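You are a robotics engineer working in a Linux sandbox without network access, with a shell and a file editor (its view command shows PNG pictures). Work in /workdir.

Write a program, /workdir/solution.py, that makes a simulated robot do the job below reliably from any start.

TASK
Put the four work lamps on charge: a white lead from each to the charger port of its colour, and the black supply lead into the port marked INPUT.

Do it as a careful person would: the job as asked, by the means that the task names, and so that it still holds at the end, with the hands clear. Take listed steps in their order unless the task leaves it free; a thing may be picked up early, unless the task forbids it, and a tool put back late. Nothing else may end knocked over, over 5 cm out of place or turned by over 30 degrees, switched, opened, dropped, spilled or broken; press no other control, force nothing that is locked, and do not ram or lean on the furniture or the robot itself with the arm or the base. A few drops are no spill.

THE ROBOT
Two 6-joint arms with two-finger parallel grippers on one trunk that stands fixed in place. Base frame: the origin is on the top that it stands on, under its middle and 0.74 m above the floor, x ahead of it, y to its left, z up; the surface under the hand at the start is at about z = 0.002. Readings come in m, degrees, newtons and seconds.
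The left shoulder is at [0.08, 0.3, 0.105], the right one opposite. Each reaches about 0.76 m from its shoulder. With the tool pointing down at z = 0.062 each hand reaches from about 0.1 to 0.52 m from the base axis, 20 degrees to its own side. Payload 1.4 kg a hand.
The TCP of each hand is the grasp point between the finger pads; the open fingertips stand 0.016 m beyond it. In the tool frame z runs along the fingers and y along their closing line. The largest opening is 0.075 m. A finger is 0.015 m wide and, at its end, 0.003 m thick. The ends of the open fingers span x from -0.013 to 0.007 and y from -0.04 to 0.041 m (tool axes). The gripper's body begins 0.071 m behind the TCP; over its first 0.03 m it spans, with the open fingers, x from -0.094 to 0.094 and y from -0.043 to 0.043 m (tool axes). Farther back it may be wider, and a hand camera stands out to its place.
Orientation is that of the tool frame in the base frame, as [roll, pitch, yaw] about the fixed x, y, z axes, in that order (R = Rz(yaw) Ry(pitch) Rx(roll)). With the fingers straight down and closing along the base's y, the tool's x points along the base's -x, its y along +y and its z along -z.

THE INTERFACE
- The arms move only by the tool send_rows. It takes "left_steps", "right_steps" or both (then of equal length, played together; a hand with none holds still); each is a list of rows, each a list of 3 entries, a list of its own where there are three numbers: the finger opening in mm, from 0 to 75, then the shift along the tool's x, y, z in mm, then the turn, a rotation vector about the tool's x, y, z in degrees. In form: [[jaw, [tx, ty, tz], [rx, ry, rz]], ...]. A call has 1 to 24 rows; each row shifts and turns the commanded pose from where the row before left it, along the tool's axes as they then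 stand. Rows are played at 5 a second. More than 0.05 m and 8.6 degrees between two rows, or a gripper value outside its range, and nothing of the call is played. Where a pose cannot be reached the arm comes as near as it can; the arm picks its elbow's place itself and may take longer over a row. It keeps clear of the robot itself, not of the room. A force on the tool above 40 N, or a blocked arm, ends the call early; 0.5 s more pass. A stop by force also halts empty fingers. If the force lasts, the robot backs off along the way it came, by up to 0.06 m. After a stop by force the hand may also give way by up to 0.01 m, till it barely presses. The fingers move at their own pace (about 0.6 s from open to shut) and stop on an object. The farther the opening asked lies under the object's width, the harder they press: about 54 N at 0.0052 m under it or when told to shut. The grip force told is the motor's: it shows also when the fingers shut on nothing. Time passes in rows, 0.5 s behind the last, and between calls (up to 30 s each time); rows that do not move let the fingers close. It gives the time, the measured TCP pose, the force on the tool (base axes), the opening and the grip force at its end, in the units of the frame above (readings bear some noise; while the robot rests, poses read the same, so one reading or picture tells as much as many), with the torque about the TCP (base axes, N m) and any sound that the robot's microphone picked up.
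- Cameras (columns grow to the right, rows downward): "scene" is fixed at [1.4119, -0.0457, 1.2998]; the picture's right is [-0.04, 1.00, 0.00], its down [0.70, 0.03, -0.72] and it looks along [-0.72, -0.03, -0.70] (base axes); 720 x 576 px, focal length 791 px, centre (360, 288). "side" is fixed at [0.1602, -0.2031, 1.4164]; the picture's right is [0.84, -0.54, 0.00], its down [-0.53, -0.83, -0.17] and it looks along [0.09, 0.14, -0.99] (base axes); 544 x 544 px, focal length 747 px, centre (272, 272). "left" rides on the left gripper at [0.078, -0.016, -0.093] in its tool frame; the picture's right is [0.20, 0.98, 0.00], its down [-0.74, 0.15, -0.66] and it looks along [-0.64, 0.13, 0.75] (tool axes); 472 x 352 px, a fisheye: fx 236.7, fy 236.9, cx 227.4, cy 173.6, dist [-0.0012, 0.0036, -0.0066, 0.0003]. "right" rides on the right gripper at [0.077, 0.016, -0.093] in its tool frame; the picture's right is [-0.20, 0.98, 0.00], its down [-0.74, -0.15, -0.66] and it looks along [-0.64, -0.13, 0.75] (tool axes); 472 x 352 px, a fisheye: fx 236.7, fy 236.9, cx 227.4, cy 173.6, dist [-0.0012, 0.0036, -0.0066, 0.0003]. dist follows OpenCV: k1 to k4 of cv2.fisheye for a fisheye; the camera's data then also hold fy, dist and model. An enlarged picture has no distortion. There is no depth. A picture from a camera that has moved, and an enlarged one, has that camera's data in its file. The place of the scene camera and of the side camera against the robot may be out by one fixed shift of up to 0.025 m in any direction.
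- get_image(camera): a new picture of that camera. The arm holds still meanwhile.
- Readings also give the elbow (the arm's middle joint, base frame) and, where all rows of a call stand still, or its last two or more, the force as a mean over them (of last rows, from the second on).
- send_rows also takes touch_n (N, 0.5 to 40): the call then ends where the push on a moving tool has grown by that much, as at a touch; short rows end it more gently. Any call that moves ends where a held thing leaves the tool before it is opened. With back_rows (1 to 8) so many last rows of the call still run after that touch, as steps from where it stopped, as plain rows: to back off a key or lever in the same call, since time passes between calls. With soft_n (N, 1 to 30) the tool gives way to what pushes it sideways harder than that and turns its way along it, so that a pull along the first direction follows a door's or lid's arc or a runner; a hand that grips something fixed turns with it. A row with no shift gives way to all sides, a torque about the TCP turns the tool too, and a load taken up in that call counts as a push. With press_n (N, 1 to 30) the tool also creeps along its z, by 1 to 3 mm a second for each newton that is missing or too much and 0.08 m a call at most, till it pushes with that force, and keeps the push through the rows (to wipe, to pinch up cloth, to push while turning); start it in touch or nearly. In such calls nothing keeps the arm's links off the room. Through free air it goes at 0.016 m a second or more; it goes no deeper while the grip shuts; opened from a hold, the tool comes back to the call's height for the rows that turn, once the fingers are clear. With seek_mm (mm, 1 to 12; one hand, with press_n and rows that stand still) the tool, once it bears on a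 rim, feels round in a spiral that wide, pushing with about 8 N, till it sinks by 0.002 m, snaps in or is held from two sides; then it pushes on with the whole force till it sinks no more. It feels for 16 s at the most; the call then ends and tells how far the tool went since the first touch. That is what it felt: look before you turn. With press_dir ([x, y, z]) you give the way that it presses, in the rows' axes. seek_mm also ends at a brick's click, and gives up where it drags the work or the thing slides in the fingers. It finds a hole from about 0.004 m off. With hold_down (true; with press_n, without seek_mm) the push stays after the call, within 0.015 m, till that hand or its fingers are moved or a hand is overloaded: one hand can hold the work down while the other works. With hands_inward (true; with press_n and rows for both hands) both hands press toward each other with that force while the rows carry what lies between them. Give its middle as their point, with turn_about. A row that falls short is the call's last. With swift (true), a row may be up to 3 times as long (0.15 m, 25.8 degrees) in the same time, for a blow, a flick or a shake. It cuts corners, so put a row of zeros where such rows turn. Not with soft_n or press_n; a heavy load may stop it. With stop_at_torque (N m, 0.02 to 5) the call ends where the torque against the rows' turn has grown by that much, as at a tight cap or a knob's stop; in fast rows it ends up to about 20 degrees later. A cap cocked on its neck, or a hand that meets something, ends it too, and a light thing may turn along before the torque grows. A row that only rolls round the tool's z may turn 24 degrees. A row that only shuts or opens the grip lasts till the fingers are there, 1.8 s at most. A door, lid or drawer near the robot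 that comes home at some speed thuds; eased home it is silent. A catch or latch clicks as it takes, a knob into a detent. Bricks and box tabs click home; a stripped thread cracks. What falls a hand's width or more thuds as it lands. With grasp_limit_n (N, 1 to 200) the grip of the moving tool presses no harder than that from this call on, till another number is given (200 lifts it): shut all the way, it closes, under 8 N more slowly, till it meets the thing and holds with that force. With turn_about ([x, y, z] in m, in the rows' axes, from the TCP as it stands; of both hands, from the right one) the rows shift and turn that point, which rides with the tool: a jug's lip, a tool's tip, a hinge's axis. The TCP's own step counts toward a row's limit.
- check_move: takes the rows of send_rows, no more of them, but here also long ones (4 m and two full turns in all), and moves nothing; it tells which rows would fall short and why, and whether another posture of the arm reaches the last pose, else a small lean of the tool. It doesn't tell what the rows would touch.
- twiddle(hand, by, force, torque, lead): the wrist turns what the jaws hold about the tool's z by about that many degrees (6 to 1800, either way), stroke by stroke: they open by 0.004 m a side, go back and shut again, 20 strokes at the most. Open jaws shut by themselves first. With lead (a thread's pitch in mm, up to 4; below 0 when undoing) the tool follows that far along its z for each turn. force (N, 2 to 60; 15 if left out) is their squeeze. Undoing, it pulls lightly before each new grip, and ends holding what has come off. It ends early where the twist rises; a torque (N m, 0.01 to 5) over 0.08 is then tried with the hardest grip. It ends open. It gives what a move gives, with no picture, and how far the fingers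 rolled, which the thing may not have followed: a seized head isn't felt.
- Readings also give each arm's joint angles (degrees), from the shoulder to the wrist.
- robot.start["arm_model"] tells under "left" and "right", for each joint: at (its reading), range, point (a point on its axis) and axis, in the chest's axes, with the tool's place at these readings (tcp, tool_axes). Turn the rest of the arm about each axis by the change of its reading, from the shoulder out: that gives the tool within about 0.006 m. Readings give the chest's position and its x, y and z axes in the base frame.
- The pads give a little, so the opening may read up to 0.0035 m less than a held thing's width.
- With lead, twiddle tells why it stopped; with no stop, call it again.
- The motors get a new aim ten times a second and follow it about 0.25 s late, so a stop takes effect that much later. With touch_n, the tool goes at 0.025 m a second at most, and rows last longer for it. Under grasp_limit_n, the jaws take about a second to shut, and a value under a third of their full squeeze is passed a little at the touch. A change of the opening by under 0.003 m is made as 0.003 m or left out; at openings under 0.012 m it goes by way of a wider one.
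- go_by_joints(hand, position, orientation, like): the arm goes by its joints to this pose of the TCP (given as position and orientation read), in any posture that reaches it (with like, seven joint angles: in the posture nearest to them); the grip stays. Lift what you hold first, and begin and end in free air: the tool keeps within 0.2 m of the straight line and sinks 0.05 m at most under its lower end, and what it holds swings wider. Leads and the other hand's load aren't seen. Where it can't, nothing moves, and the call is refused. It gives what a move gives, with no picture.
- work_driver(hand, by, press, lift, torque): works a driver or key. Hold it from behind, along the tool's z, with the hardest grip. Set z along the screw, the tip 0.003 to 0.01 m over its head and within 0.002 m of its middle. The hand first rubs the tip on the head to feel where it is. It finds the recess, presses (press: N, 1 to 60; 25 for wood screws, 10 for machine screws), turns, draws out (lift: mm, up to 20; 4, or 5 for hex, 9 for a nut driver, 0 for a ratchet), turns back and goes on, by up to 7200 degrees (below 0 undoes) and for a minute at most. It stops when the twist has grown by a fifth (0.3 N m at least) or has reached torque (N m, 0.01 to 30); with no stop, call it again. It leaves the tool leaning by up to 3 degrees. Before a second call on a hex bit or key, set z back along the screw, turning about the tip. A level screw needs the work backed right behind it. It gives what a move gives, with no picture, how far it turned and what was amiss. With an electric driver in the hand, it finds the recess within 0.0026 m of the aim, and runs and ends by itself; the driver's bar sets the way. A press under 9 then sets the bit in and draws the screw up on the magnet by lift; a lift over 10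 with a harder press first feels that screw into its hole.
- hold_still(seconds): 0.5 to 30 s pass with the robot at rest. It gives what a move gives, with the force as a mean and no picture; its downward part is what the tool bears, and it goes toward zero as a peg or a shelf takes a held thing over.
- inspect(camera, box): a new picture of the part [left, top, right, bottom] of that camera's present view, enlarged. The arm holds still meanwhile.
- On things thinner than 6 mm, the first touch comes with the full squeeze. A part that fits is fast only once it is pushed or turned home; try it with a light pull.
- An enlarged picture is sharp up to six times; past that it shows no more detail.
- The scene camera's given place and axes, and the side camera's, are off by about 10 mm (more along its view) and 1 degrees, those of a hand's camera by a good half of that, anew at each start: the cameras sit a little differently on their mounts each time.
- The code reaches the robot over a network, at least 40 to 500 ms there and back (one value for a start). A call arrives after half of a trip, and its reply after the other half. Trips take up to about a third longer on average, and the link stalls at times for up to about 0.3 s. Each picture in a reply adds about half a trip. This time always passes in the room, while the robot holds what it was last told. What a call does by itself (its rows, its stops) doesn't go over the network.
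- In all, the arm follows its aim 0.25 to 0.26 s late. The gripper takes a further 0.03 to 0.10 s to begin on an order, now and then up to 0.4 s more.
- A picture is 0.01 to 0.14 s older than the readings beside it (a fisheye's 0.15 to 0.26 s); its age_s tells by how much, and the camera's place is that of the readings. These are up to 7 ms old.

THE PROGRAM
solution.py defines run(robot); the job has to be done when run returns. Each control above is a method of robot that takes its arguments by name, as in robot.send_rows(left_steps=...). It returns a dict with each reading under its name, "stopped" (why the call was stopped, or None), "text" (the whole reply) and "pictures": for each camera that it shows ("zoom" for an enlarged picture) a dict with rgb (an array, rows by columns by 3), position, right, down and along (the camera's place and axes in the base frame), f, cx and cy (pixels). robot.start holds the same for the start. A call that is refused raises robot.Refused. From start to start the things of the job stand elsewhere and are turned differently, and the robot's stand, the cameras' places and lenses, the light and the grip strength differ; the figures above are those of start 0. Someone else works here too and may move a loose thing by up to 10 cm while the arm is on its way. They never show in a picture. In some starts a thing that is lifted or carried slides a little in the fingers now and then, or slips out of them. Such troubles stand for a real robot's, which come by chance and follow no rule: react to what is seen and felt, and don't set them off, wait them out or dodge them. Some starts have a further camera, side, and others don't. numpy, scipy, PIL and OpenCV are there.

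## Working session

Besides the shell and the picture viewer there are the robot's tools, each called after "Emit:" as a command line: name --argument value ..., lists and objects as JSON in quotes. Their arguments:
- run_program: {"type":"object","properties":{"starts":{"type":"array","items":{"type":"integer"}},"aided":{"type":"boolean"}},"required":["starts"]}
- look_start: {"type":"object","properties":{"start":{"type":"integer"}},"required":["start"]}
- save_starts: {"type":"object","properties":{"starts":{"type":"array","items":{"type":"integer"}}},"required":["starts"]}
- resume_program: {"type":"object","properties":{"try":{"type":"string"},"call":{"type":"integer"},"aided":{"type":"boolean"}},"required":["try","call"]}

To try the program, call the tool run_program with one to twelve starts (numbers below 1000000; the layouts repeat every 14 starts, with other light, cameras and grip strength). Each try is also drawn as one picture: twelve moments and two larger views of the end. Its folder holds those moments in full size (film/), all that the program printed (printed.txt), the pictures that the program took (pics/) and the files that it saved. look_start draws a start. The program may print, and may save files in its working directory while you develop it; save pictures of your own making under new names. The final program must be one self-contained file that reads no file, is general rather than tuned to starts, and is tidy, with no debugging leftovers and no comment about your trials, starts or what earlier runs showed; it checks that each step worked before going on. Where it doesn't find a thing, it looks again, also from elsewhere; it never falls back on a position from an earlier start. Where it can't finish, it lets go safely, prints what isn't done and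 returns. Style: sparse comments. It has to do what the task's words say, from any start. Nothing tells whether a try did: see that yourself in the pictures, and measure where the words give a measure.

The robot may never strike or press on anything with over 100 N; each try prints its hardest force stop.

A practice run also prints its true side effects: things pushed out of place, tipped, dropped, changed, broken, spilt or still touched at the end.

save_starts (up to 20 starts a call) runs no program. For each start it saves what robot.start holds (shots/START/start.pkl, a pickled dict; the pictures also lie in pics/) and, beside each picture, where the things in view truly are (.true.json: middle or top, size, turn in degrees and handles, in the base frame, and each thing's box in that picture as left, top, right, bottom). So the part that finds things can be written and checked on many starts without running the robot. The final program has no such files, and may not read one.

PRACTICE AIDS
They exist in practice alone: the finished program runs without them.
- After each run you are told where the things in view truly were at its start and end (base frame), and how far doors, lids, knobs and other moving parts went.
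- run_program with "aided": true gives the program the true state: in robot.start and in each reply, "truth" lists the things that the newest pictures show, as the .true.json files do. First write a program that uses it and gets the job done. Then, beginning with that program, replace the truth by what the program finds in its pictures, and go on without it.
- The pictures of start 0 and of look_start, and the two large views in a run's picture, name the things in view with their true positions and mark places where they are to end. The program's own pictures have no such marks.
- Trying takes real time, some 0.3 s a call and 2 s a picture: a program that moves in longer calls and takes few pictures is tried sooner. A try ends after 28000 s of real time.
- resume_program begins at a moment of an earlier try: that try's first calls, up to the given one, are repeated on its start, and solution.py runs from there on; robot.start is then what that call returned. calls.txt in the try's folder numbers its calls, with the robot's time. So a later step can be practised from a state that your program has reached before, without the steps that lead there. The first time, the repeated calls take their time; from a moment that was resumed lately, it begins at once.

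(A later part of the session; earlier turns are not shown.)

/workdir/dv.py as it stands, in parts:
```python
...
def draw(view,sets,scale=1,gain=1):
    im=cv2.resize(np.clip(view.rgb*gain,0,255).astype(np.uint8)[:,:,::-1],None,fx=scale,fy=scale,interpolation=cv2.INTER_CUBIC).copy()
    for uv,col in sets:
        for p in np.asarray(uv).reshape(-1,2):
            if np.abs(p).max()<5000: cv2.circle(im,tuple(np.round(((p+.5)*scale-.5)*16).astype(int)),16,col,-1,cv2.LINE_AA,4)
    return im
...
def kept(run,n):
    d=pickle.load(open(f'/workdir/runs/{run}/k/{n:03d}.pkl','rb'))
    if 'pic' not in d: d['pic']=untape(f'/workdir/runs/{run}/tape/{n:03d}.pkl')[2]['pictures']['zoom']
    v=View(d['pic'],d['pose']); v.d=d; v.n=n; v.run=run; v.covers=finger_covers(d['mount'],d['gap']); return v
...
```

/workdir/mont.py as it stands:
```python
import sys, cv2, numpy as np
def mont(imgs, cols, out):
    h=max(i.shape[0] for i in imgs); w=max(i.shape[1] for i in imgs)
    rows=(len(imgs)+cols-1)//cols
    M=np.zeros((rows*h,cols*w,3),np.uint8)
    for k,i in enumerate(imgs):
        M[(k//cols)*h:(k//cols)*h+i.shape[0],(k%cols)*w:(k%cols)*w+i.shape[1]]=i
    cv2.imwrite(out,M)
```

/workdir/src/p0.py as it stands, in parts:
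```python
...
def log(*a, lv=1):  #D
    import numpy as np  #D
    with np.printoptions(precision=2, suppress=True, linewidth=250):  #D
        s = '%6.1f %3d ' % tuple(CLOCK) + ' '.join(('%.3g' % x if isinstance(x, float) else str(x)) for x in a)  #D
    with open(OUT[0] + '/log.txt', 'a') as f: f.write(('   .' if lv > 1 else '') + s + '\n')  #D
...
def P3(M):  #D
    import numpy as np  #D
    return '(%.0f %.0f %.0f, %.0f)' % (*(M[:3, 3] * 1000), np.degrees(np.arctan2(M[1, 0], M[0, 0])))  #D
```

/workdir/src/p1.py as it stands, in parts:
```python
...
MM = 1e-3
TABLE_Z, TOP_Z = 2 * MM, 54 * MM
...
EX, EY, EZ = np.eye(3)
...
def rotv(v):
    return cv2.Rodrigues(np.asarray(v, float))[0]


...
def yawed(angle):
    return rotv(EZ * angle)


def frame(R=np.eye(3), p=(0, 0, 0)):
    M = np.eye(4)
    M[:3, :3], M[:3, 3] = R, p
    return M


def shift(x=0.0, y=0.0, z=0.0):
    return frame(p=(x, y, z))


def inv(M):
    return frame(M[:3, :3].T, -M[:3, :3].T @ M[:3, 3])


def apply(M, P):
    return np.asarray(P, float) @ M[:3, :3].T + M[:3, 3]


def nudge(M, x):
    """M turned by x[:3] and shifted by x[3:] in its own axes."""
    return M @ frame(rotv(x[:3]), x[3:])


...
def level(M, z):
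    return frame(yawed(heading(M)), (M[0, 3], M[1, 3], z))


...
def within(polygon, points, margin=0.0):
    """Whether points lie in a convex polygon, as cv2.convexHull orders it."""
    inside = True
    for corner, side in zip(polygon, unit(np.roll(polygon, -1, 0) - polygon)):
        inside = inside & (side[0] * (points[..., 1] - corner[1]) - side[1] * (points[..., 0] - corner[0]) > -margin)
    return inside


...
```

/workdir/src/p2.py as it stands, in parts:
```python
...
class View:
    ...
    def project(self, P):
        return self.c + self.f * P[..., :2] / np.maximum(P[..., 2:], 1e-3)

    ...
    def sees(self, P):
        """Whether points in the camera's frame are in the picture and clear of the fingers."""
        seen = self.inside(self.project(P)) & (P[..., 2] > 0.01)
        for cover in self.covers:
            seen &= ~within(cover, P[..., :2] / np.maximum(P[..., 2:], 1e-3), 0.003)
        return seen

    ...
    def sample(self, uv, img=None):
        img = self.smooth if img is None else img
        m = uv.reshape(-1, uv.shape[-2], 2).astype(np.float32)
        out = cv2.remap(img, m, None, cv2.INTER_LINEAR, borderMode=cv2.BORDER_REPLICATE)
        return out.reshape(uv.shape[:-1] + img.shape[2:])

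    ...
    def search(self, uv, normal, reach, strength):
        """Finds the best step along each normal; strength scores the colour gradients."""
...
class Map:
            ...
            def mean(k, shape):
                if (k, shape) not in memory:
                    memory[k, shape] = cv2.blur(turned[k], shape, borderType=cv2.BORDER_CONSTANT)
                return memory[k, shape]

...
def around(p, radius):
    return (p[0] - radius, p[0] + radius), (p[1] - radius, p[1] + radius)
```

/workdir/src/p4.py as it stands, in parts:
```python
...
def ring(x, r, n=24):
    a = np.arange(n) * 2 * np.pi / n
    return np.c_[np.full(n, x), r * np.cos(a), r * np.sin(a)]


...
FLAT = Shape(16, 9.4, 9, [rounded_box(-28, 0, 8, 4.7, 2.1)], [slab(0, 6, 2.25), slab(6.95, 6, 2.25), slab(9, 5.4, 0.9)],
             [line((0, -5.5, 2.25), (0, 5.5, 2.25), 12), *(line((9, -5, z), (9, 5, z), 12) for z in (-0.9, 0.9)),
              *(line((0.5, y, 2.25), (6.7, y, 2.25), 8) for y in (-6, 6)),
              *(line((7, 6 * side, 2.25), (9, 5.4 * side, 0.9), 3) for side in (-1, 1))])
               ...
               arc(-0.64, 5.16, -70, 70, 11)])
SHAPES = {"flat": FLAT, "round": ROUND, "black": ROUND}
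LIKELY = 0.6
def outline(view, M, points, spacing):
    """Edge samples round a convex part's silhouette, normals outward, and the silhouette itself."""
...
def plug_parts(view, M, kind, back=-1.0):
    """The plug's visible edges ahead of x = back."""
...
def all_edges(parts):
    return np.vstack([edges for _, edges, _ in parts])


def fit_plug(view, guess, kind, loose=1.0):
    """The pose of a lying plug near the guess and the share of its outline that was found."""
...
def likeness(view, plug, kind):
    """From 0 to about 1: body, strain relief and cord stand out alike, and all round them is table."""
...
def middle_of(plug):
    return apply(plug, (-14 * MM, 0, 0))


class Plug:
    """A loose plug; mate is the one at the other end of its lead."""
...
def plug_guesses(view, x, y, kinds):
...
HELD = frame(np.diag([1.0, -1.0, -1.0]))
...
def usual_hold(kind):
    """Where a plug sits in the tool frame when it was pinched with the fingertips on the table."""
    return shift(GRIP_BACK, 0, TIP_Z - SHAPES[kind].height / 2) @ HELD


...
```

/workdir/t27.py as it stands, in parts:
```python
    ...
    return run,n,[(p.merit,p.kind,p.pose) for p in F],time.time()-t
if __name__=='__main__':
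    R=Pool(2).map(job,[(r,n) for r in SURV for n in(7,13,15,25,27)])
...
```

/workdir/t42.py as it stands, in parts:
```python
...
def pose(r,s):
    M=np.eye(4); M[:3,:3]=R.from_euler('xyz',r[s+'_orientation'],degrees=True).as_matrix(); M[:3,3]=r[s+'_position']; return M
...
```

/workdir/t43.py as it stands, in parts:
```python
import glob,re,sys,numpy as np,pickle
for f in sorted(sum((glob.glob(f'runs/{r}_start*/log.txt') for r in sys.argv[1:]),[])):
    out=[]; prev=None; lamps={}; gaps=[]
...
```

View /workdir/v/a.png

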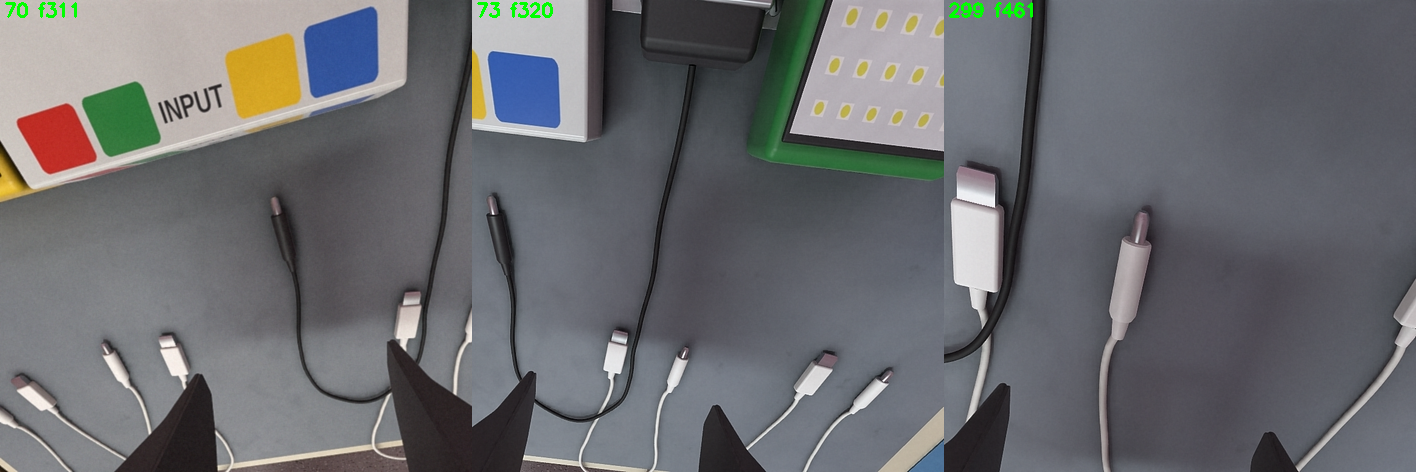

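```bash
cd /workdir && cat dv.py; cat vw.py; ls runs/022_start33/k | head -3
```

```text
import sys, json, pickle, glob, os, importlib, types
import numpy as np, cv2
np.set_printoptions(precision=2,suppress=True,linewidth=200)
exec(compile(''.join(open(f).read() for f in sorted(glob.glob('/workdir/src/p*.py'))),'sol','exec'))
from mont import mont
def loadpic(path):
    path=path.replace('.png','')
    d=json.load(open(path+'.json')); d['rgb']=cv2.imread(path+'.png')[:,:,::-1].copy(); return d
def oldpic(p):
    return dict(rgb=p.rgb,f=p.K[0,0],cx=p.K[0,2],cy=p.K[1,2],right=p.T[:3,0],down=p.T[:3,1],along=p.T[:3,2],position=p.T[:3,3])
def draw(view,sets,scale=1,gain=1):
    im=cv2.resize(np.clip(view.rgb*gain,0,255).astype(np.uint8)[:,:,::-1],None,fx=scale,fy=scale,interpolation=cv2.INTER_CUBIC).copy()
    for uv,col in sets:
        for p in np.asarray(uv).reshape(-1,2):
            if np.abs(p).max()<5000: cv2.circle(im,tuple(np.round(((p+.5)*scale-.5)*16).astype(int)),16,col,-1,cv2.LINE_AA,4)
    return im
def show6(x): return np.r_[np.degrees(x[:3]),x[3:]*1000]
def kept(run,n):
    d=pickle.load(open(f'/workdir/runs/{run}/k/{n:03d}.pkl','rb'))
    if 'pic' not in d: d['pic']=untape(f'/workdir/runs/{run}/tape/{n:03d}.pkl')[2]['pictures']['zoom']
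    v=View(d['pic'],d['pose']); v.d=d; v.n=n; v.run=run; v.covers=finger_covers(d['mount'],d['gap']); return v
def allkept(run): return [kept(run,int(os.path.basename(f)[:-4])) for f in sorted(glob.glob(f'/workdir/runs/{run}/k/*.pkl'))]
OUT[0]='/tmp'
def u8(a): return np.clip(a,0,255).astype(np.uint8)[:,:,::-1].copy()
SURV=[r[5+9:] for r in sorted(glob.glob('/workdir/runs/019_start*')+glob.glob('/workdir/runs/020_start*'),key=lambda r:r[-2:])]
def sview(run,n):
    v=kept(run,n); m=pickle.load(open('/workdir/mounts.pkl','rb'))[run,v.d['side']]
    v.pose=v.pose@inv(v.d['mount'])@m; v.covers=finger_covers(m,v.d['gap']); return v
def truth(start):
    T={}
    for f in glob.glob('/workdir/shots/%d/pics/*.true.json'%(start%14)):
        for t in json.load(open(f))['things']: T[t['name'],tuple(t['centre'])]=t
    return list(T.values())
KIND={'white flat plug':'flat','white round plug':'round'}
def true_plugs(start):
    return [(KIND.get(t['name'],'black'),np.array(t['centre']),np.radians(t['yaw']+90)) for t in truth(start) if 'plug' in t['name']]
from dv import *
run=sys.argv[1]; cols=int(sys.argv[3]) if len(sys.argv)>3 else 4
V=allkept(run) if sys.argv[2]=='all' else [kept(run,int(x)) for x in sys.argv[2].split(',')]
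ims=[]
for v in V:
    if sys.argv[2]=='all' and 'calib' in v.d['who']: continue
    im=u8(v.rgb); cv2.putText(im,'%d f%d'%(v.n,v.f),(4,16),0,.6,(0,255,0),2); ims.append(im)
mont(ims,cols,'/workdir/v/a.png')
003.pkl
005.pkl
009.pkl
```

```bash
cd /workdir && cat > t44.py <<'EOF'
from dv import *
import re
def holds(runs):
    out=[]
    for f in sorted(sum((glob.glob(f'runs/{r}_start*/log.txt') for r in runs),[])):
        run=f.split('/')[1]; who=None
        for l in open(f):
            if ' pic ' in l: who=l.split()[-1]
            m=re.search(r'(\d+) hold (\w+) \[(.*?)\] (\S+) (\S+)',l)
            if m and 'check' not in who: out.append((run,int(m[1]),m[2],np.array(m[3].split(),float),float(m[4]),who))
    return out
def tohold(kind,h): return nudge(usual_hold(kind),np.r_[np.radians(h[:3]),h[3:]/1000])
if __name__=='__main__':
    H=holds(['021','022','025']); ims=[]
    for a,b in zip(H,H[1:]):
        if 'line_up' in b[5] and abs(a[3][1]-b[3][1])>2 or (b[0],b[1])==('022_start35',578):
            v=kept(b[0],b[1]); eye=inv(v.d['mount']); sets=[]
            for h,col in ((a[3],(0,255,0)),(b[3],(0,0,255))):
                M=eye@tohold(b[2],h); E=all_edges(plug_parts(v,M,b[2],-0.012)); sets.append((v.project(apply(M,E[:,:3])),col))
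            im=draw(v,sets,1,1.3)[100:]; cv2.putText(im,'%s %d %.1f>%.1f %.2f'%(b[0][4:],b[1],a[3][1],b[3][1],b[4]),(4,16),0,.6,(0,255,255),2); ims.append(im)
    mont(ims,3,'v/a.png')
EOF
python t44.py
```

```text
(no output)
```

View /workdir/v/a.png

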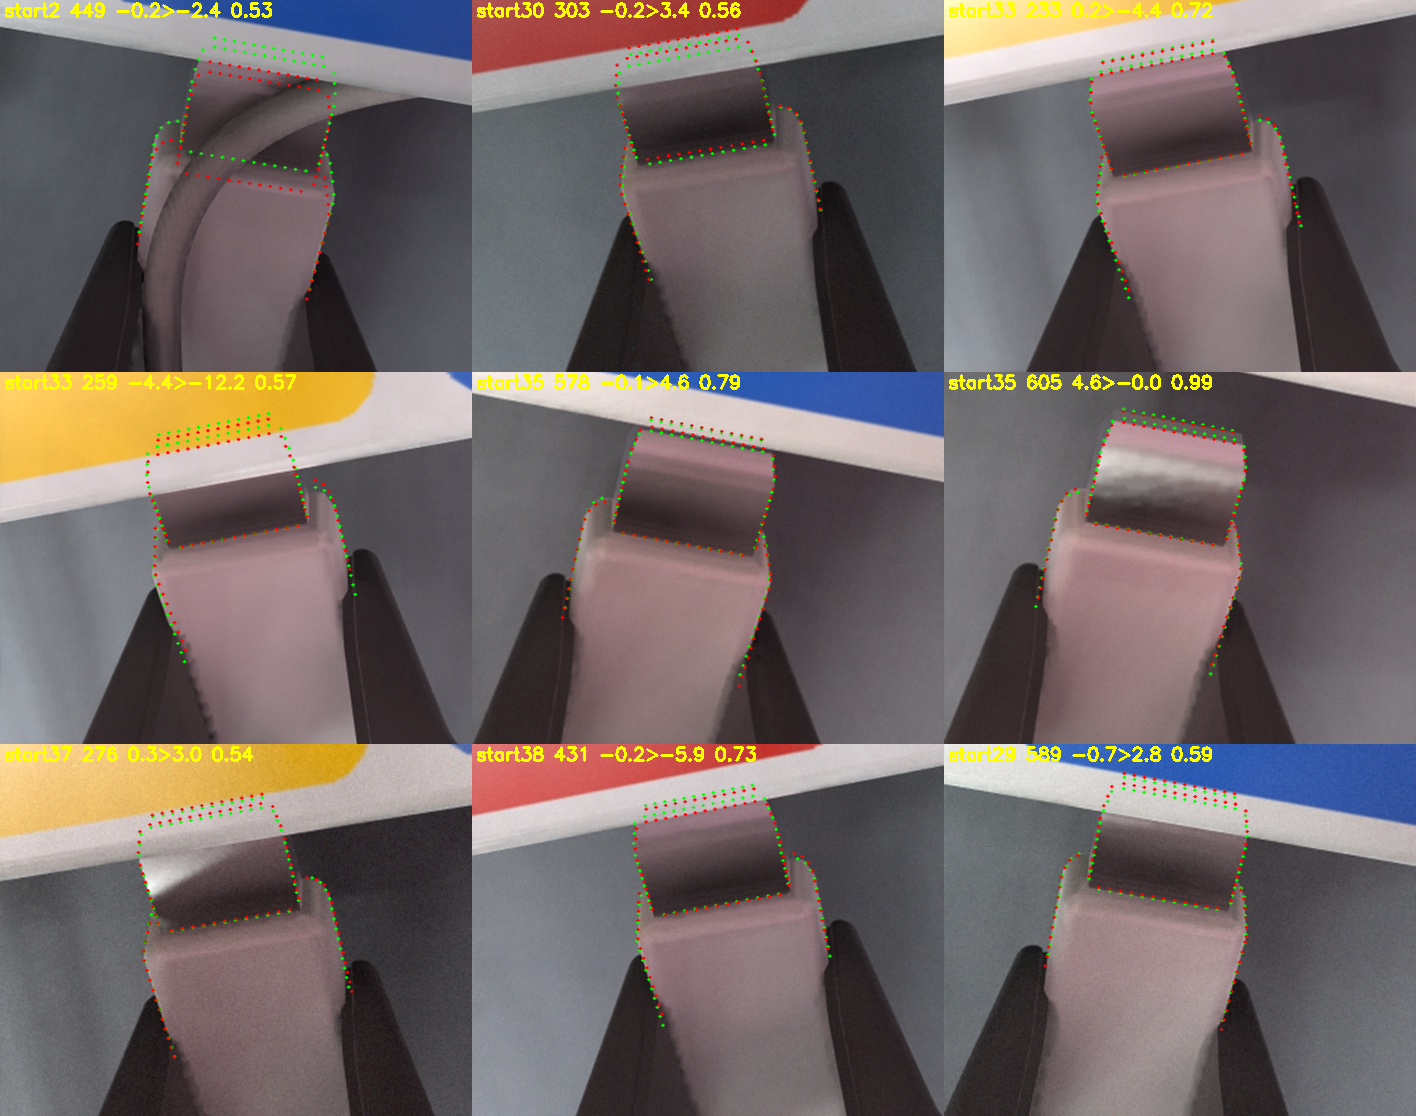

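```bash
cd /workdir && cat > t45.py <<'EOF'
from dv import *
import re
def picks(runs):
    out=[]
    for f in sorted(sum((glob.glob(f'runs/{r}_start*/log.txt') for r in runs),[])):
        run=f.split('/')[1]; cur=None
        for l in open(f):
            m=re.search(r'(\d+) refind (\w+) .*-> \((.*?), (.*?)\)',l)
            if m:
                cur=dict(run=run,n=int(m[1]),kind=m[2],pose=frame(yawed(np.radians(float(m[4]))),np.array(m[3].split(),float)/1000)); out.append(cur)
            m=re.search(r'(\d+) hover \[(.*?)\]',l)
            if m: h=np.array(m[2].split(),float); cur['hover']=int(m[1]); cur['rel']=frame(rotv(np.radians(h[:3])),h[3:]/1000)@HELD
            m=re.search(r'(\d+) hold (\w+) \[(.*?)\] (\S+) (\S+)',l)
            if m and cur and 'hold' not in cur: cur['hold']=np.array(m[3].split(),float)
    return out
if __name__=='__main__':
    P=[p for p in picks(['021','022','025']) if 'hold' in p and 'hover' in p]
    res=[]
    for p in P:
        v=kept(p['run'],p['hover']); g=v.pose@inv(v.d['mount'])@p['rel']; g=level(g,TABLE_Z+SHAPES[p['kind']].height/2)
        row=[p['hold'][1]]
        for loose,pitch,up in ((2,0,0),(8,0,0),(8,0.2,0.003)):
            M,s=fit_plug(v,shift(z=up)@g@frame(rotv(EY*pitch)),p['kind'],loose)
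            row+=[np.degrees(np.arcsin(-M[2,0])),M[2,3]*1000,s]
        res.append(row)
        if abs(row[0])>3 or abs(row[4])>4 or abs(row[7])>4.5: print(p['run'],p['hover'],p['kind'],np.array(row))
    res=np.array(res); ok=np.abs(res[:,0])<3
    for k in ('flat','round','black'):
        s=ok&np.array([p['kind']==k for p in P]); print(k,s.sum(),res[s].mean(0),res[s].std(0))
EOF
python t45.py
```

```text
021_start2 141 round [0.78 0.13 7.06 0.93 0.13 7.06 0.93 6.6  4.3  0.72]
021_start2 225 round [ 0.27 -0.09  6.76  0.98 -0.09  6.76  0.98  8.37  5.44  0.72]
021_start2 330 round [ 0.38 -0.18  6.61  0.92 -0.18  6.61  0.92  6.94  6.95  0.71]
021_start2 391 round [0.6  0.14 8.38 0.94 0.13 8.39 0.93 7.69 8.58 0.69]
021_start2 464 flat [ 3.68  2.85 10.69  1.    2.89 10.67  1.    2.89 10.67  1.  ]
021_start3 316 flat [4.13 4.38 6.69 0.98 4.47 6.64 0.99 4.49 6.63 0.99]
021_start3 374 round [0.94 0.22 6.86 0.93 0.23 6.87 0.94 7.85 7.85 0.78]
021_start3 527 flat [-0.86 -0.57  6.23  0.98 -0.57  6.24  0.98 16.24  4.44  0.72]
022_start30 244 round [ 0.22 -0.18  6.77  0.97 -0.18  6.76  0.97  7.47  6.35  0.69]
022_start30 319 flat [3.62 4.02 7.68 0.99 4.07 7.63 0.99 4.08 7.62 0.99]
022_start32 300 round [0.61 0.42 6.4  0.98 0.42 6.39 0.98 8.13 6.11 0.72]
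022_start32 627 round [-0.23 -0.24  6.    0.89 -0.24  6.    0.89  6.99  6.22  0.72]
022_start32 649 round [-0.32 -0.4   6.11  0.92 -0.39  6.09  0.92  6.76  6.38  0.73]
022_start33 157 round [ 0.17 -0.18  6.19  0.94 -0.17  6.17  0.95  4.88  6.41  0.72]
022_start33 557 round [0.32 0.05 6.97 0.93 0.05 6.96 0.93 7.15 6.94 0.72]
022_start35 166 round [ 0.04 -0.39  7.46  0.97 -0.39  7.48  0.98  6.91  7.38  0.74]
022_start35 238 round [0.98 0.52 7.33 0.9  0.54 7.33 0.9  7.81 6.73 0.68]
022_start35 463 round [-0.12 -0.21  9.07  0.9  -0.22  9.08  0.9  12.48  8.1   0.6 ]
022_start37 137 black [ 0.38  0.31  7.98  0.95  0.33  7.97  0.95 13.14  5.93  0.82]
022_start37 265 flat [ 0.31 -2.74  8.16  0.3  -3.47  8.89  0.29  7.5   8.17  0.26]
022_start37 292 flat [4.06 4.09 8.74 0.99 4.16 8.7  0.99 4.18 8.7  0.98]
022_start37 482 round [1.41 0.84 5.26 0.97 0.85 5.2  0.97 8.09 5.55 0.79]
022_start37 541 flat [-0.61 -0.87 10.1   0.99 -0.9  10.14  0.99  9.05  9.9   0.71]
022_start37 602 round [ 0.25  0.24  5.11  0.98  0.27  5.06  0.97 12.28  5.77  0.73]
022_start38 164 round [-0.05 -0.17  8.09  0.91 -0.18  8.11  0.91  7.3   8.6   0.76]
022_start38 367 round [ 0.    0.01  7.96  0.96 -0.    7.97  0.96  6.97  7.53  0.74]
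022_start38 571 round [ 0.06 -0.05  7.12  0.93 -0.06  7.12  0.92  7.54  7.85  0.74]
025_start28 173 round [ 0.18  0.25  7.43  0.96  0.26  7.41  0.96 18.07  7.32  0.65]
025_start28 463 round [-0.18 -0.41  7.57  0.98 -0.45  7.61  0.98  7.13  7.99  0.79]
025_start28 603 round [ 0.11 -0.27  7.43  0.93 -0.27  7.45  0.94  7.52  8.36  0.77]
025_start29 135 round [1.6  0.21 7.72 0.94 0.21 7.72 0.94 8.22 8.68 0.74]
025_start29 272 round [0.62 0.02 6.18 0.94 0.03 6.16 0.94 6.79 3.28 0.74]
025_start29 606 flat [5.93 5.97 7.62 1.   6.07 7.55 1.   6.08 7.56 1.  ]
025_start32 265 flat [-6.6  -6.59  0.85  0.98 -6.64  0.9   0.98 21.75  6.38  0.52]
025_start32 314 round [0.44 0.39 6.2  0.98 0.4  6.18 0.98 7.77 5.72 0.75]
025_start32 540 round [ 0.5  -0.21  6.73  0.93 -0.21  6.74  0.94  6.87  5.81  0.7 ]
025_start34 280 round [ 0.03 -0.27  6.61  0.96 -0.27  6.6   0.96  6.58  5.59  0.78]
025_start36 82 black [-0.22 -0.55  7.39  0.96 -0.59  7.46  0.95 16.52  2.89  0.8 ]
025_start36 186 flat [-0.32 -0.43  6.81  0.98 -0.45  6.82  0.98  7.08  6.61  0.76]
025_start36 283 round [ 0.94  0.9   7.1   0.95  0.95  7.06  0.95 13.35  7.69  0.78]
025_start36 333 flat [ 0.08  0.22  6.52  1.    0.23  6.51  1.   13.93  6.    0.74]
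025_start36 450 flat [-0.57  0.07  7.98  1.    0.07  7.98  1.   11.37  6.6   0.76]
025_start36 527 round [ 0.55  0.24  6.97  0.92  0.24  6.96  0.92 11.65  6.05  0.75]
025_start36 588 flat [-0.75 -0.72  6.19  1.   -0.74  6.21  1.   12.94  6.11  0.73]
025_start39 102 black [0.67 0.16 6.09 0.93 0.11 6.12 0.94 9.68 4.58 0.86]
025_start39 146 round [ 0.47 -0.29  7.09  0.92 -0.27  7.09  0.93 10.21  7.05  0.74]
025_start39 203 flat [-0.09 -0.13  6.17  0.99 -0.14  6.17  0.99 13.94  4.14  0.71]
025_start39 254 round [0.08 0.08 7.02 0.94 0.09 7.01 0.94 7.18 6.93 0.73]
025_start39 323 flat [3.64 3.5  7.48 0.98 3.56 7.45 0.98 5.35 7.38 0.81]
025_start39 386 round [ 0.13 -0.17  6.77  0.92 -0.18  6.76  0.91 11.35  5.74  0.72]
025_start39 499 round [-0.09  0.02  6.83  0.96  0.03  6.82  0.96 10.62  5.3   0.73]
025_start40 135 round [-0.14 -0.33  6.91  0.93 -0.35  6.92  0.93 13.6   6.82  0.71]
025_start40 301 round [-0.05 -0.06  7.89  0.97 -0.08  7.93  0.97 14.58  7.88  0.66]
025_start40 379 flat [ 8.72 11.3   9.01  0.84 11.66  8.81  0.87 12.97  8.71  1.  ]
025_start40 393 flat [13.42 12.95  8.71  1.   13.46  8.46  0.96 13.7   8.41  1.  ]
025_start40 407 flat [14.91 10.49  8.5   0.88 15.99  8.31  1.   16.08  8.31  1.  ]
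025_start40 421 flat [15.69  3.5   7.29  0.67 10.14  7.42  0.7  16.65  8.23  0.93]
025_start40 441 flat [16.18  6.9   7.82  0.73 13.12  7.4   0.92 16.15  8.12  0.92]
025_start40 456 flat [15.85  3.91  9.02  0.69  7.89  9.25  0.79 18.53  7.84  1.  ]
025_start40 470 flat [16.25  9.33  7.86  0.74 17.78  8.01  0.99 17.36  8.09  0.99]
025_start40 485 flat [16.89  4.93  7.93  0.74  6.38  7.69  0.71 16.72  8.47  0.99]
025_start40 504 round [-0.02 -0.27  7.15  0.93 -0.27  7.15  0.93  7.2   6.76  0.7 ]
025_start40 768 flat [15.18  5.78  1.78  0.74  9.16  2.19  0.71 15.62  9.3   0.97]
025_start41 170 round [ 0.39 -0.21  7.35  0.98 -0.22  7.35  0.98  6.79  6.18  0.68]
025_start41 309 round [1.15 0.13 7.48 0.89 0.13 7.48 0.89 7.62 7.53 0.7 ]
025_start41 559 round [0.5  0.21 6.51 0.95 0.23 6.5  0.95 7.5  6.56 0.74]
flat 60 [-0.16 -0.24  7.3   0.97 -0.26  7.31  0.97  1.64  7.21  0.91] [0.9  0.86 1.38 0.1  0.91 1.4  0.1  4.16 1.49 0.14]
round 68 [0.34 0.   7.13 0.94 0.   7.13 0.94 5.08 6.96 0.81] [0.44 0.37 0.92 0.03 0.39 0.94 0.03 4.7  1.17 0.11]
black 16 [ 0.34  0.01  7.49  0.93 -0.    7.5   0.93  3.45  6.79  0.88] [0.56 0.53 0.65 0.03 0.56 0.66 0.03 5.03 1.42 0.06]
```

```bash
cd /workdir && cat > t46.py <<'EOF'
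from dv import *
for n in (766,781,783,785):
    v=kept('025_start40',n); c=(0.284,-0.074) if n==766 else (0.335,-0.04)
    G=[(k,g) for k,g in plug_guesses(v,*around(c,0.075),['flat']) if likeness(v,g,k)>0.1]
    for k,g in G:
        out=[]
        for up,pitch,loose in ((0,0,1),(0.004,0.2,4),(0.01,0.1,4)):
            eye=v.pose[:3,3]; mid=middle_of(g); ray=(eye-mid)/(eye-mid)[2]
            g2=shift(*(ray*up))@g@shift(-0.014)@frame(rotv(EY*pitch))@shift(0.014)
            M,s=fit_plug(v,g2,k,loose); out.append('%s p%.0f %.2f %.2f'%(P3(M),np.degrees(np.arcsin(-M[2,0])),s,likeness(v,M,k)))
        print(n,P3(g),'%.2f'%likeness(v,g,k),out)
EOF
python t46.py
```

```text
766 (289 -77 7, 170) 0.82 ['(284 -74 8, 166) p2 0.75 0.70', '(284 -74 8, 168) p16 0.89 0.74', '(284 -74 8, 168) p14 0.89 0.73']
766 (317 -81 7, -10) 0.15 ['(313 -79 6, -13) p0 0.42 0.21', '(310 -79 13, -13) p10 0.63 0.24', '(310 -79 16, -13) p-1 0.74 0.24']
766 (309 -104 7, 150) 0.14 ['(313 -110 9, 164) p0 0.19 0.13', '(312 -110 8, 153) p11 0.16 0.00', '(310 -108 15, 153) p4 0.14 0.00']
766 (334 -118 7, -30) 0.25 ['(338 -124 8, -30) p-0 0.20 0.00', '(334 -121 12, -29) p13 0.18 0.00', '(333 -121 15, -29) p9 0.20 0.00']
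766 (360 -114 7, 10) 0.37 ['(354 -118 7, 8) p0 0.25 0.17', '(351 -117 10, 6) p14 0.23 0.15', '(347 -114 17, 10) p3 0.24 0.20']
781 (321 -40 7, 160) 0.48 ['(319 -39 9, 163) p-0 0.65 0.45', '(319 -39 9, 162) p27 0.78 0.47', '(318 -39 9, 162) p21 0.81 0.40']
781 (347 -50 7, -20) 0.33 ['(344 -47 11, -17) p1 0.60 0.31', '(343 -47 10, -16) p13 0.60 0.31', '(344 -47 15, -18) p-4 0.62 0.30']
781 (388 -88 7, 10) 0.39 ['(383 -85 6, 12) p-0 0.22 0.26', '(388 -82 8, 9) p12 0.22 0.22', '(380 -79 20, 10) p10 0.24 0.31']
783 (319 -40 7, 160) 0.64 ['(317 -39 7, 160) p0 0.48 0.51', '(318 -39 6, 161) p28 0.83 0.59', '(316 -38 13, 160) p19 0.60 0.47']
783 (346 -50 7, -20) 0.40 ['(343 -48 7, -19) p1 0.50 0.35', '(343 -48 6, -20) p11 0.50 0.32', '(343 -49 12, -20) p-10 0.55 0.40']
785 (365 -108 7, -120) 0.32 ['(369 -107 9, -120) p0 0.31 0.21', '(370 -103 11, -112) p11 0.45 0.11', '(364 -101 19, -112) p11 0.38 0.21']
785 (320 -39 7, 150) 0.67 ['(320 -40 8, 155) p1 0.71 0.42', '(320 -41 4, 158) p18 0.78 0.37', '(319 -38 13, 155) p5 0.59 0.45']
785 (345 -53 7, -30) 0.31 ['(345 -51 11, -26) p-1 0.59 0.34', '(343 -51 10, -28) p13 0.50 0.31', '(344 -50 16, -25) p-0 0.61 0.34']
785 (350 -72 7, 50) 0.12 ['(357 -68 10, 45) p0 0.34 0.00', '(346 -70 19, 38) p12 0.37 0.03', '(352 -61 23, 43) p5 0.48 0.07']
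```

```bash
cd /workdir && cat >> src/p6.py <<'EOF'
def cords_beside(view, plug):
    """For the plug's right and left side, from 0 to 1: how clearly a cord runs where the finger would pinch it."""
    shape, M = SHAPES[plug.kind], inv(view.pose) @ level(plug.pose, TABLE_Z + 2.5 * MM)
    own = inv(view.pose) @ plug.pose
    px = view.f / np.linalg.norm(own[:3, 3]) * MM
    hulls = [outline(view, own, points, 9.0)[1] for points in (shape.body, shape.tip, RELIEF)]
    tone = np.log(view.smooth.mean(2) + 12)
    gap, angle, bend = (g.reshape(-1, 1) for g in np.meshgrid(np.arange(1.5, 8), np.arange(-1.5, 1.55, 0.07),
                                                             np.linspace(-0.03, 0.03, 9)))
    run = np.arange(-33.0, 34, 2)
    course = angle + bend * run
    x, y = (2 * (np.cumsum(v, 1) - v[:, :len(run) // 2].sum(1, keepdims=True)) for v in (np.cos(course), np.sin(course)))
    scores = []
    for side in (-1, 1):
        def track(aside):
            P = np.stack([x - 19 - aside * np.sin(course),
                          y + side * (shape.width / MM / 2 + gap) + aside * np.cos(course), 0 * x], -1)
            P = apply(M, P * MM)
            uv = view.project(P)
            return view.sample(uv, tone), view.sees(P) & ~np.any([within(hull, uv, 0.3 * px) for hull in hulls], 0)

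        (middle, seen), (a, seen_a), (b, seen_b) = track(0), track(-3.4), track(3.4)
        best = 0.0
        for sign in (-1, 1):
            step = np.minimum(np.where(seen_a, sign * (middle - a), 9), np.where(seen_b, sign * (middle - b), 9))
            valid = seen & (seen_a | seen_b)
            cord = np.clip(step / 0.35, 0, 1) * valid
            thirds = [cord[:, part].sum(1) / np.maximum(valid[:, part].sum(1), 6) for part in np.array_split(np.arange(len(run)), 3)]
            best = max(best, np.min(thirds, 0).max())
        scores.append(best)
    return scores


EOF
python - <<'EOF'
s=open('/workdir/src/p4.py').read()
s=s.replace('SHAPES = {"flat": FLAT,','RELIEF = np.vstack([ring(-28, 3.4), ring(-37, 2.4), ring(-48, 2.4)]) * MM\nSHAPES = {"flat": FLAT,')
open('/workdir/src/p4.py','w').write(s)
EOF
cat > t47.py <<'EOF'
from t45 import *
P=picks(['021','022','025']); R=[]
t0=time.time()
for p in P:
    v=kept(p['run'],p['n']); M,s=fit_plug(v,p['pose'],p['kind']); pl=Plug(p['kind'],M)
    R.append((cords_beside(v,pl),p,v,M))
print((time.time()-t0)/len(P),len(P))
R.sort(key=lambda r:-max(r[0])); print(np.array([max(r[0]) for r in R[:45]]))
ims=[]
for sc,p,v,M in R[:24]:
    c=v.project(apply(inv(v.pose)@M,(-0.016,0,0))); im=cv2.getRectSubPix(u8(v.rgb*1.2),(250,250),tuple(map(float,c)))
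    cv2.putText(im,'%s %d %.2f %.2f'%(p['run'][2]+p['run'][9:],p['n'],*sc),(4,16),0,.5,(0,255,255),2); ims.append(im)
mont(ims,6,'v/a.png')
EOF
python t47.py
```

```text
0.6159045696258545 195
[0.82 0.74 0.72 0.71 0.71 0.7  0.7  0.68 0.68 0.68 0.66 0.65 0.65 0.64 0.63 0.62 0.62 0.59 0.59 0.59 0.59 0.58 0.57 0.56 0.56 0.56 0.56 0.56 0.55 0.55 0.55 0.54 0.54 0.54 0.53 0.52 0.52 0.52 0.52
 0.52 0.52 0.51 0.51 0.51 0.51]
```

View /workdir/v/a.png

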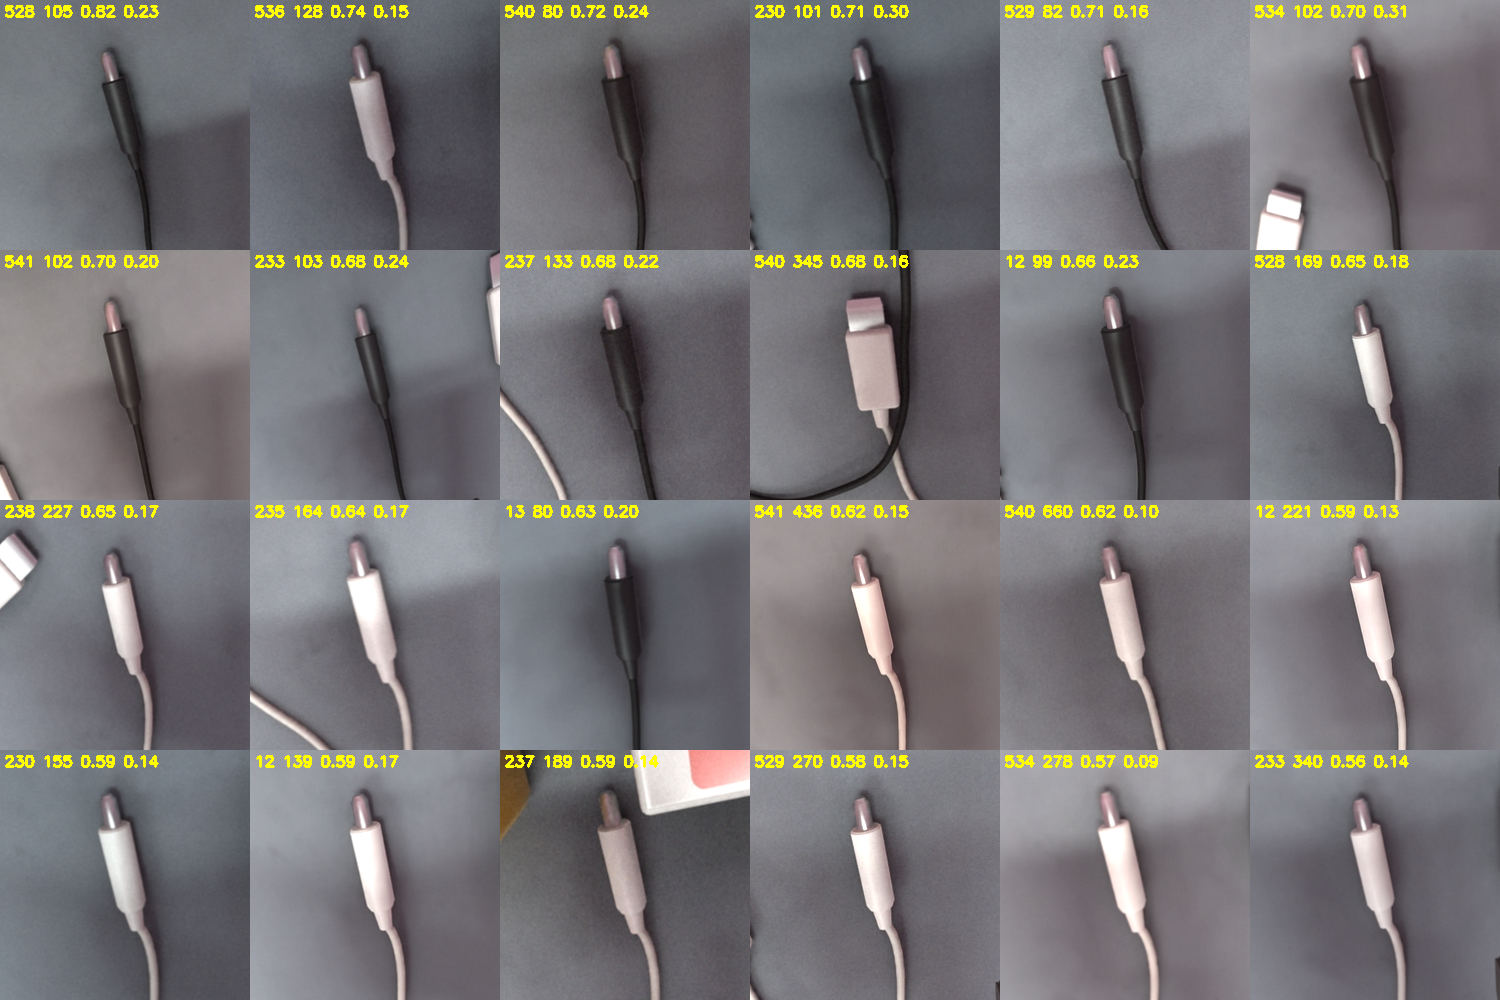

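```bash
cd /workdir && python - <<'EOF'
s=open('/workdir/src/p6.py').read()
s=s[:s.index('def cords_beside')]+'''def cords_beside(view, plug):
    """For the plug's right and left side, from 0 to 1: how clearly a cord runs where the finger would pinch it."""
    shape, M, own = SHAPES[plug.kind], inv(view.pose) @ level(plug.pose, TABLE_Z + 2.5 * MM), inv(view.pose) @ plug.pose
    hulls = [outline(view, own, points, 9.0)[1] for points in (shape.body, shape.tip, RELIEF)]
    tone = np.log(view.smooth.mean(2) + 12)
    side, gap, angle, way, bend, run = np.meshgrid((-1, 1), np.arange(1.5, 8), np.arange(-1.5, 1.55, 0.06), (-1, 1),
                                                   np.linspace(-0.03, 0.03, 11), np.arange(0, 44, 2.5), indexing="ij")
    course = np.exp(1j * (angle + bend * run))
    track = -19 + 1j * side * (shape.width / MM / 2 + gap) + 2.5 * way * (np.cumsum(course, -1) - course)
    tones, seen = [], []
    for aside in (0, -2.9, 2.9):
        spots = track + 1j * aside * course
        P = apply(M, np.stack([spots.real, spots.imag, 0 * run], -1) * MM)
        uv = view.project(P)
        tones.append(view.sample(uv, tone))
        seen.append(view.sees(P) & ~np.any([within(hull, uv, 1.0) for hull in hulls], 0))
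    valid = seen[0] & np.where(run < 20, seen[1] | seen[2], seen[1] & seen[2])
    scores = []
    for sign in (-1, 1):
        step = np.minimum(*(np.where(seen[k], sign * (tones[0] - tones[k]), 9) for k in (1, 2)))
        cord = np.clip(step / 0.16 - 0.8, 0, 1) * valid
        scores.append((cord.sum(-1) / np.maximum(valid.sum(-1), 12)).max(-1).min(-1).max((1, 2)))
    return np.max(scores, 0)


'''
open('/workdir/src/p6.py','w').write(s)
EOF
python t47.py
```

```text
0.9716139023120587 195
[0.69 0.64 0.62 0.61 0.61 0.61 0.6  0.59 0.58 0.58 0.58 0.58 0.58 0.57 0.57 0.57 0.57 0.56 0.52 0.51 0.5  0.5  0.49 0.47 0.46 0.45 0.45 0.44 0.44 0.43 0.43 0.43 0.43 0.42 0.4  0.38 0.38 0.37 0.37
 0.36 0.36 0.36 0.35 0.35 0.35]
```

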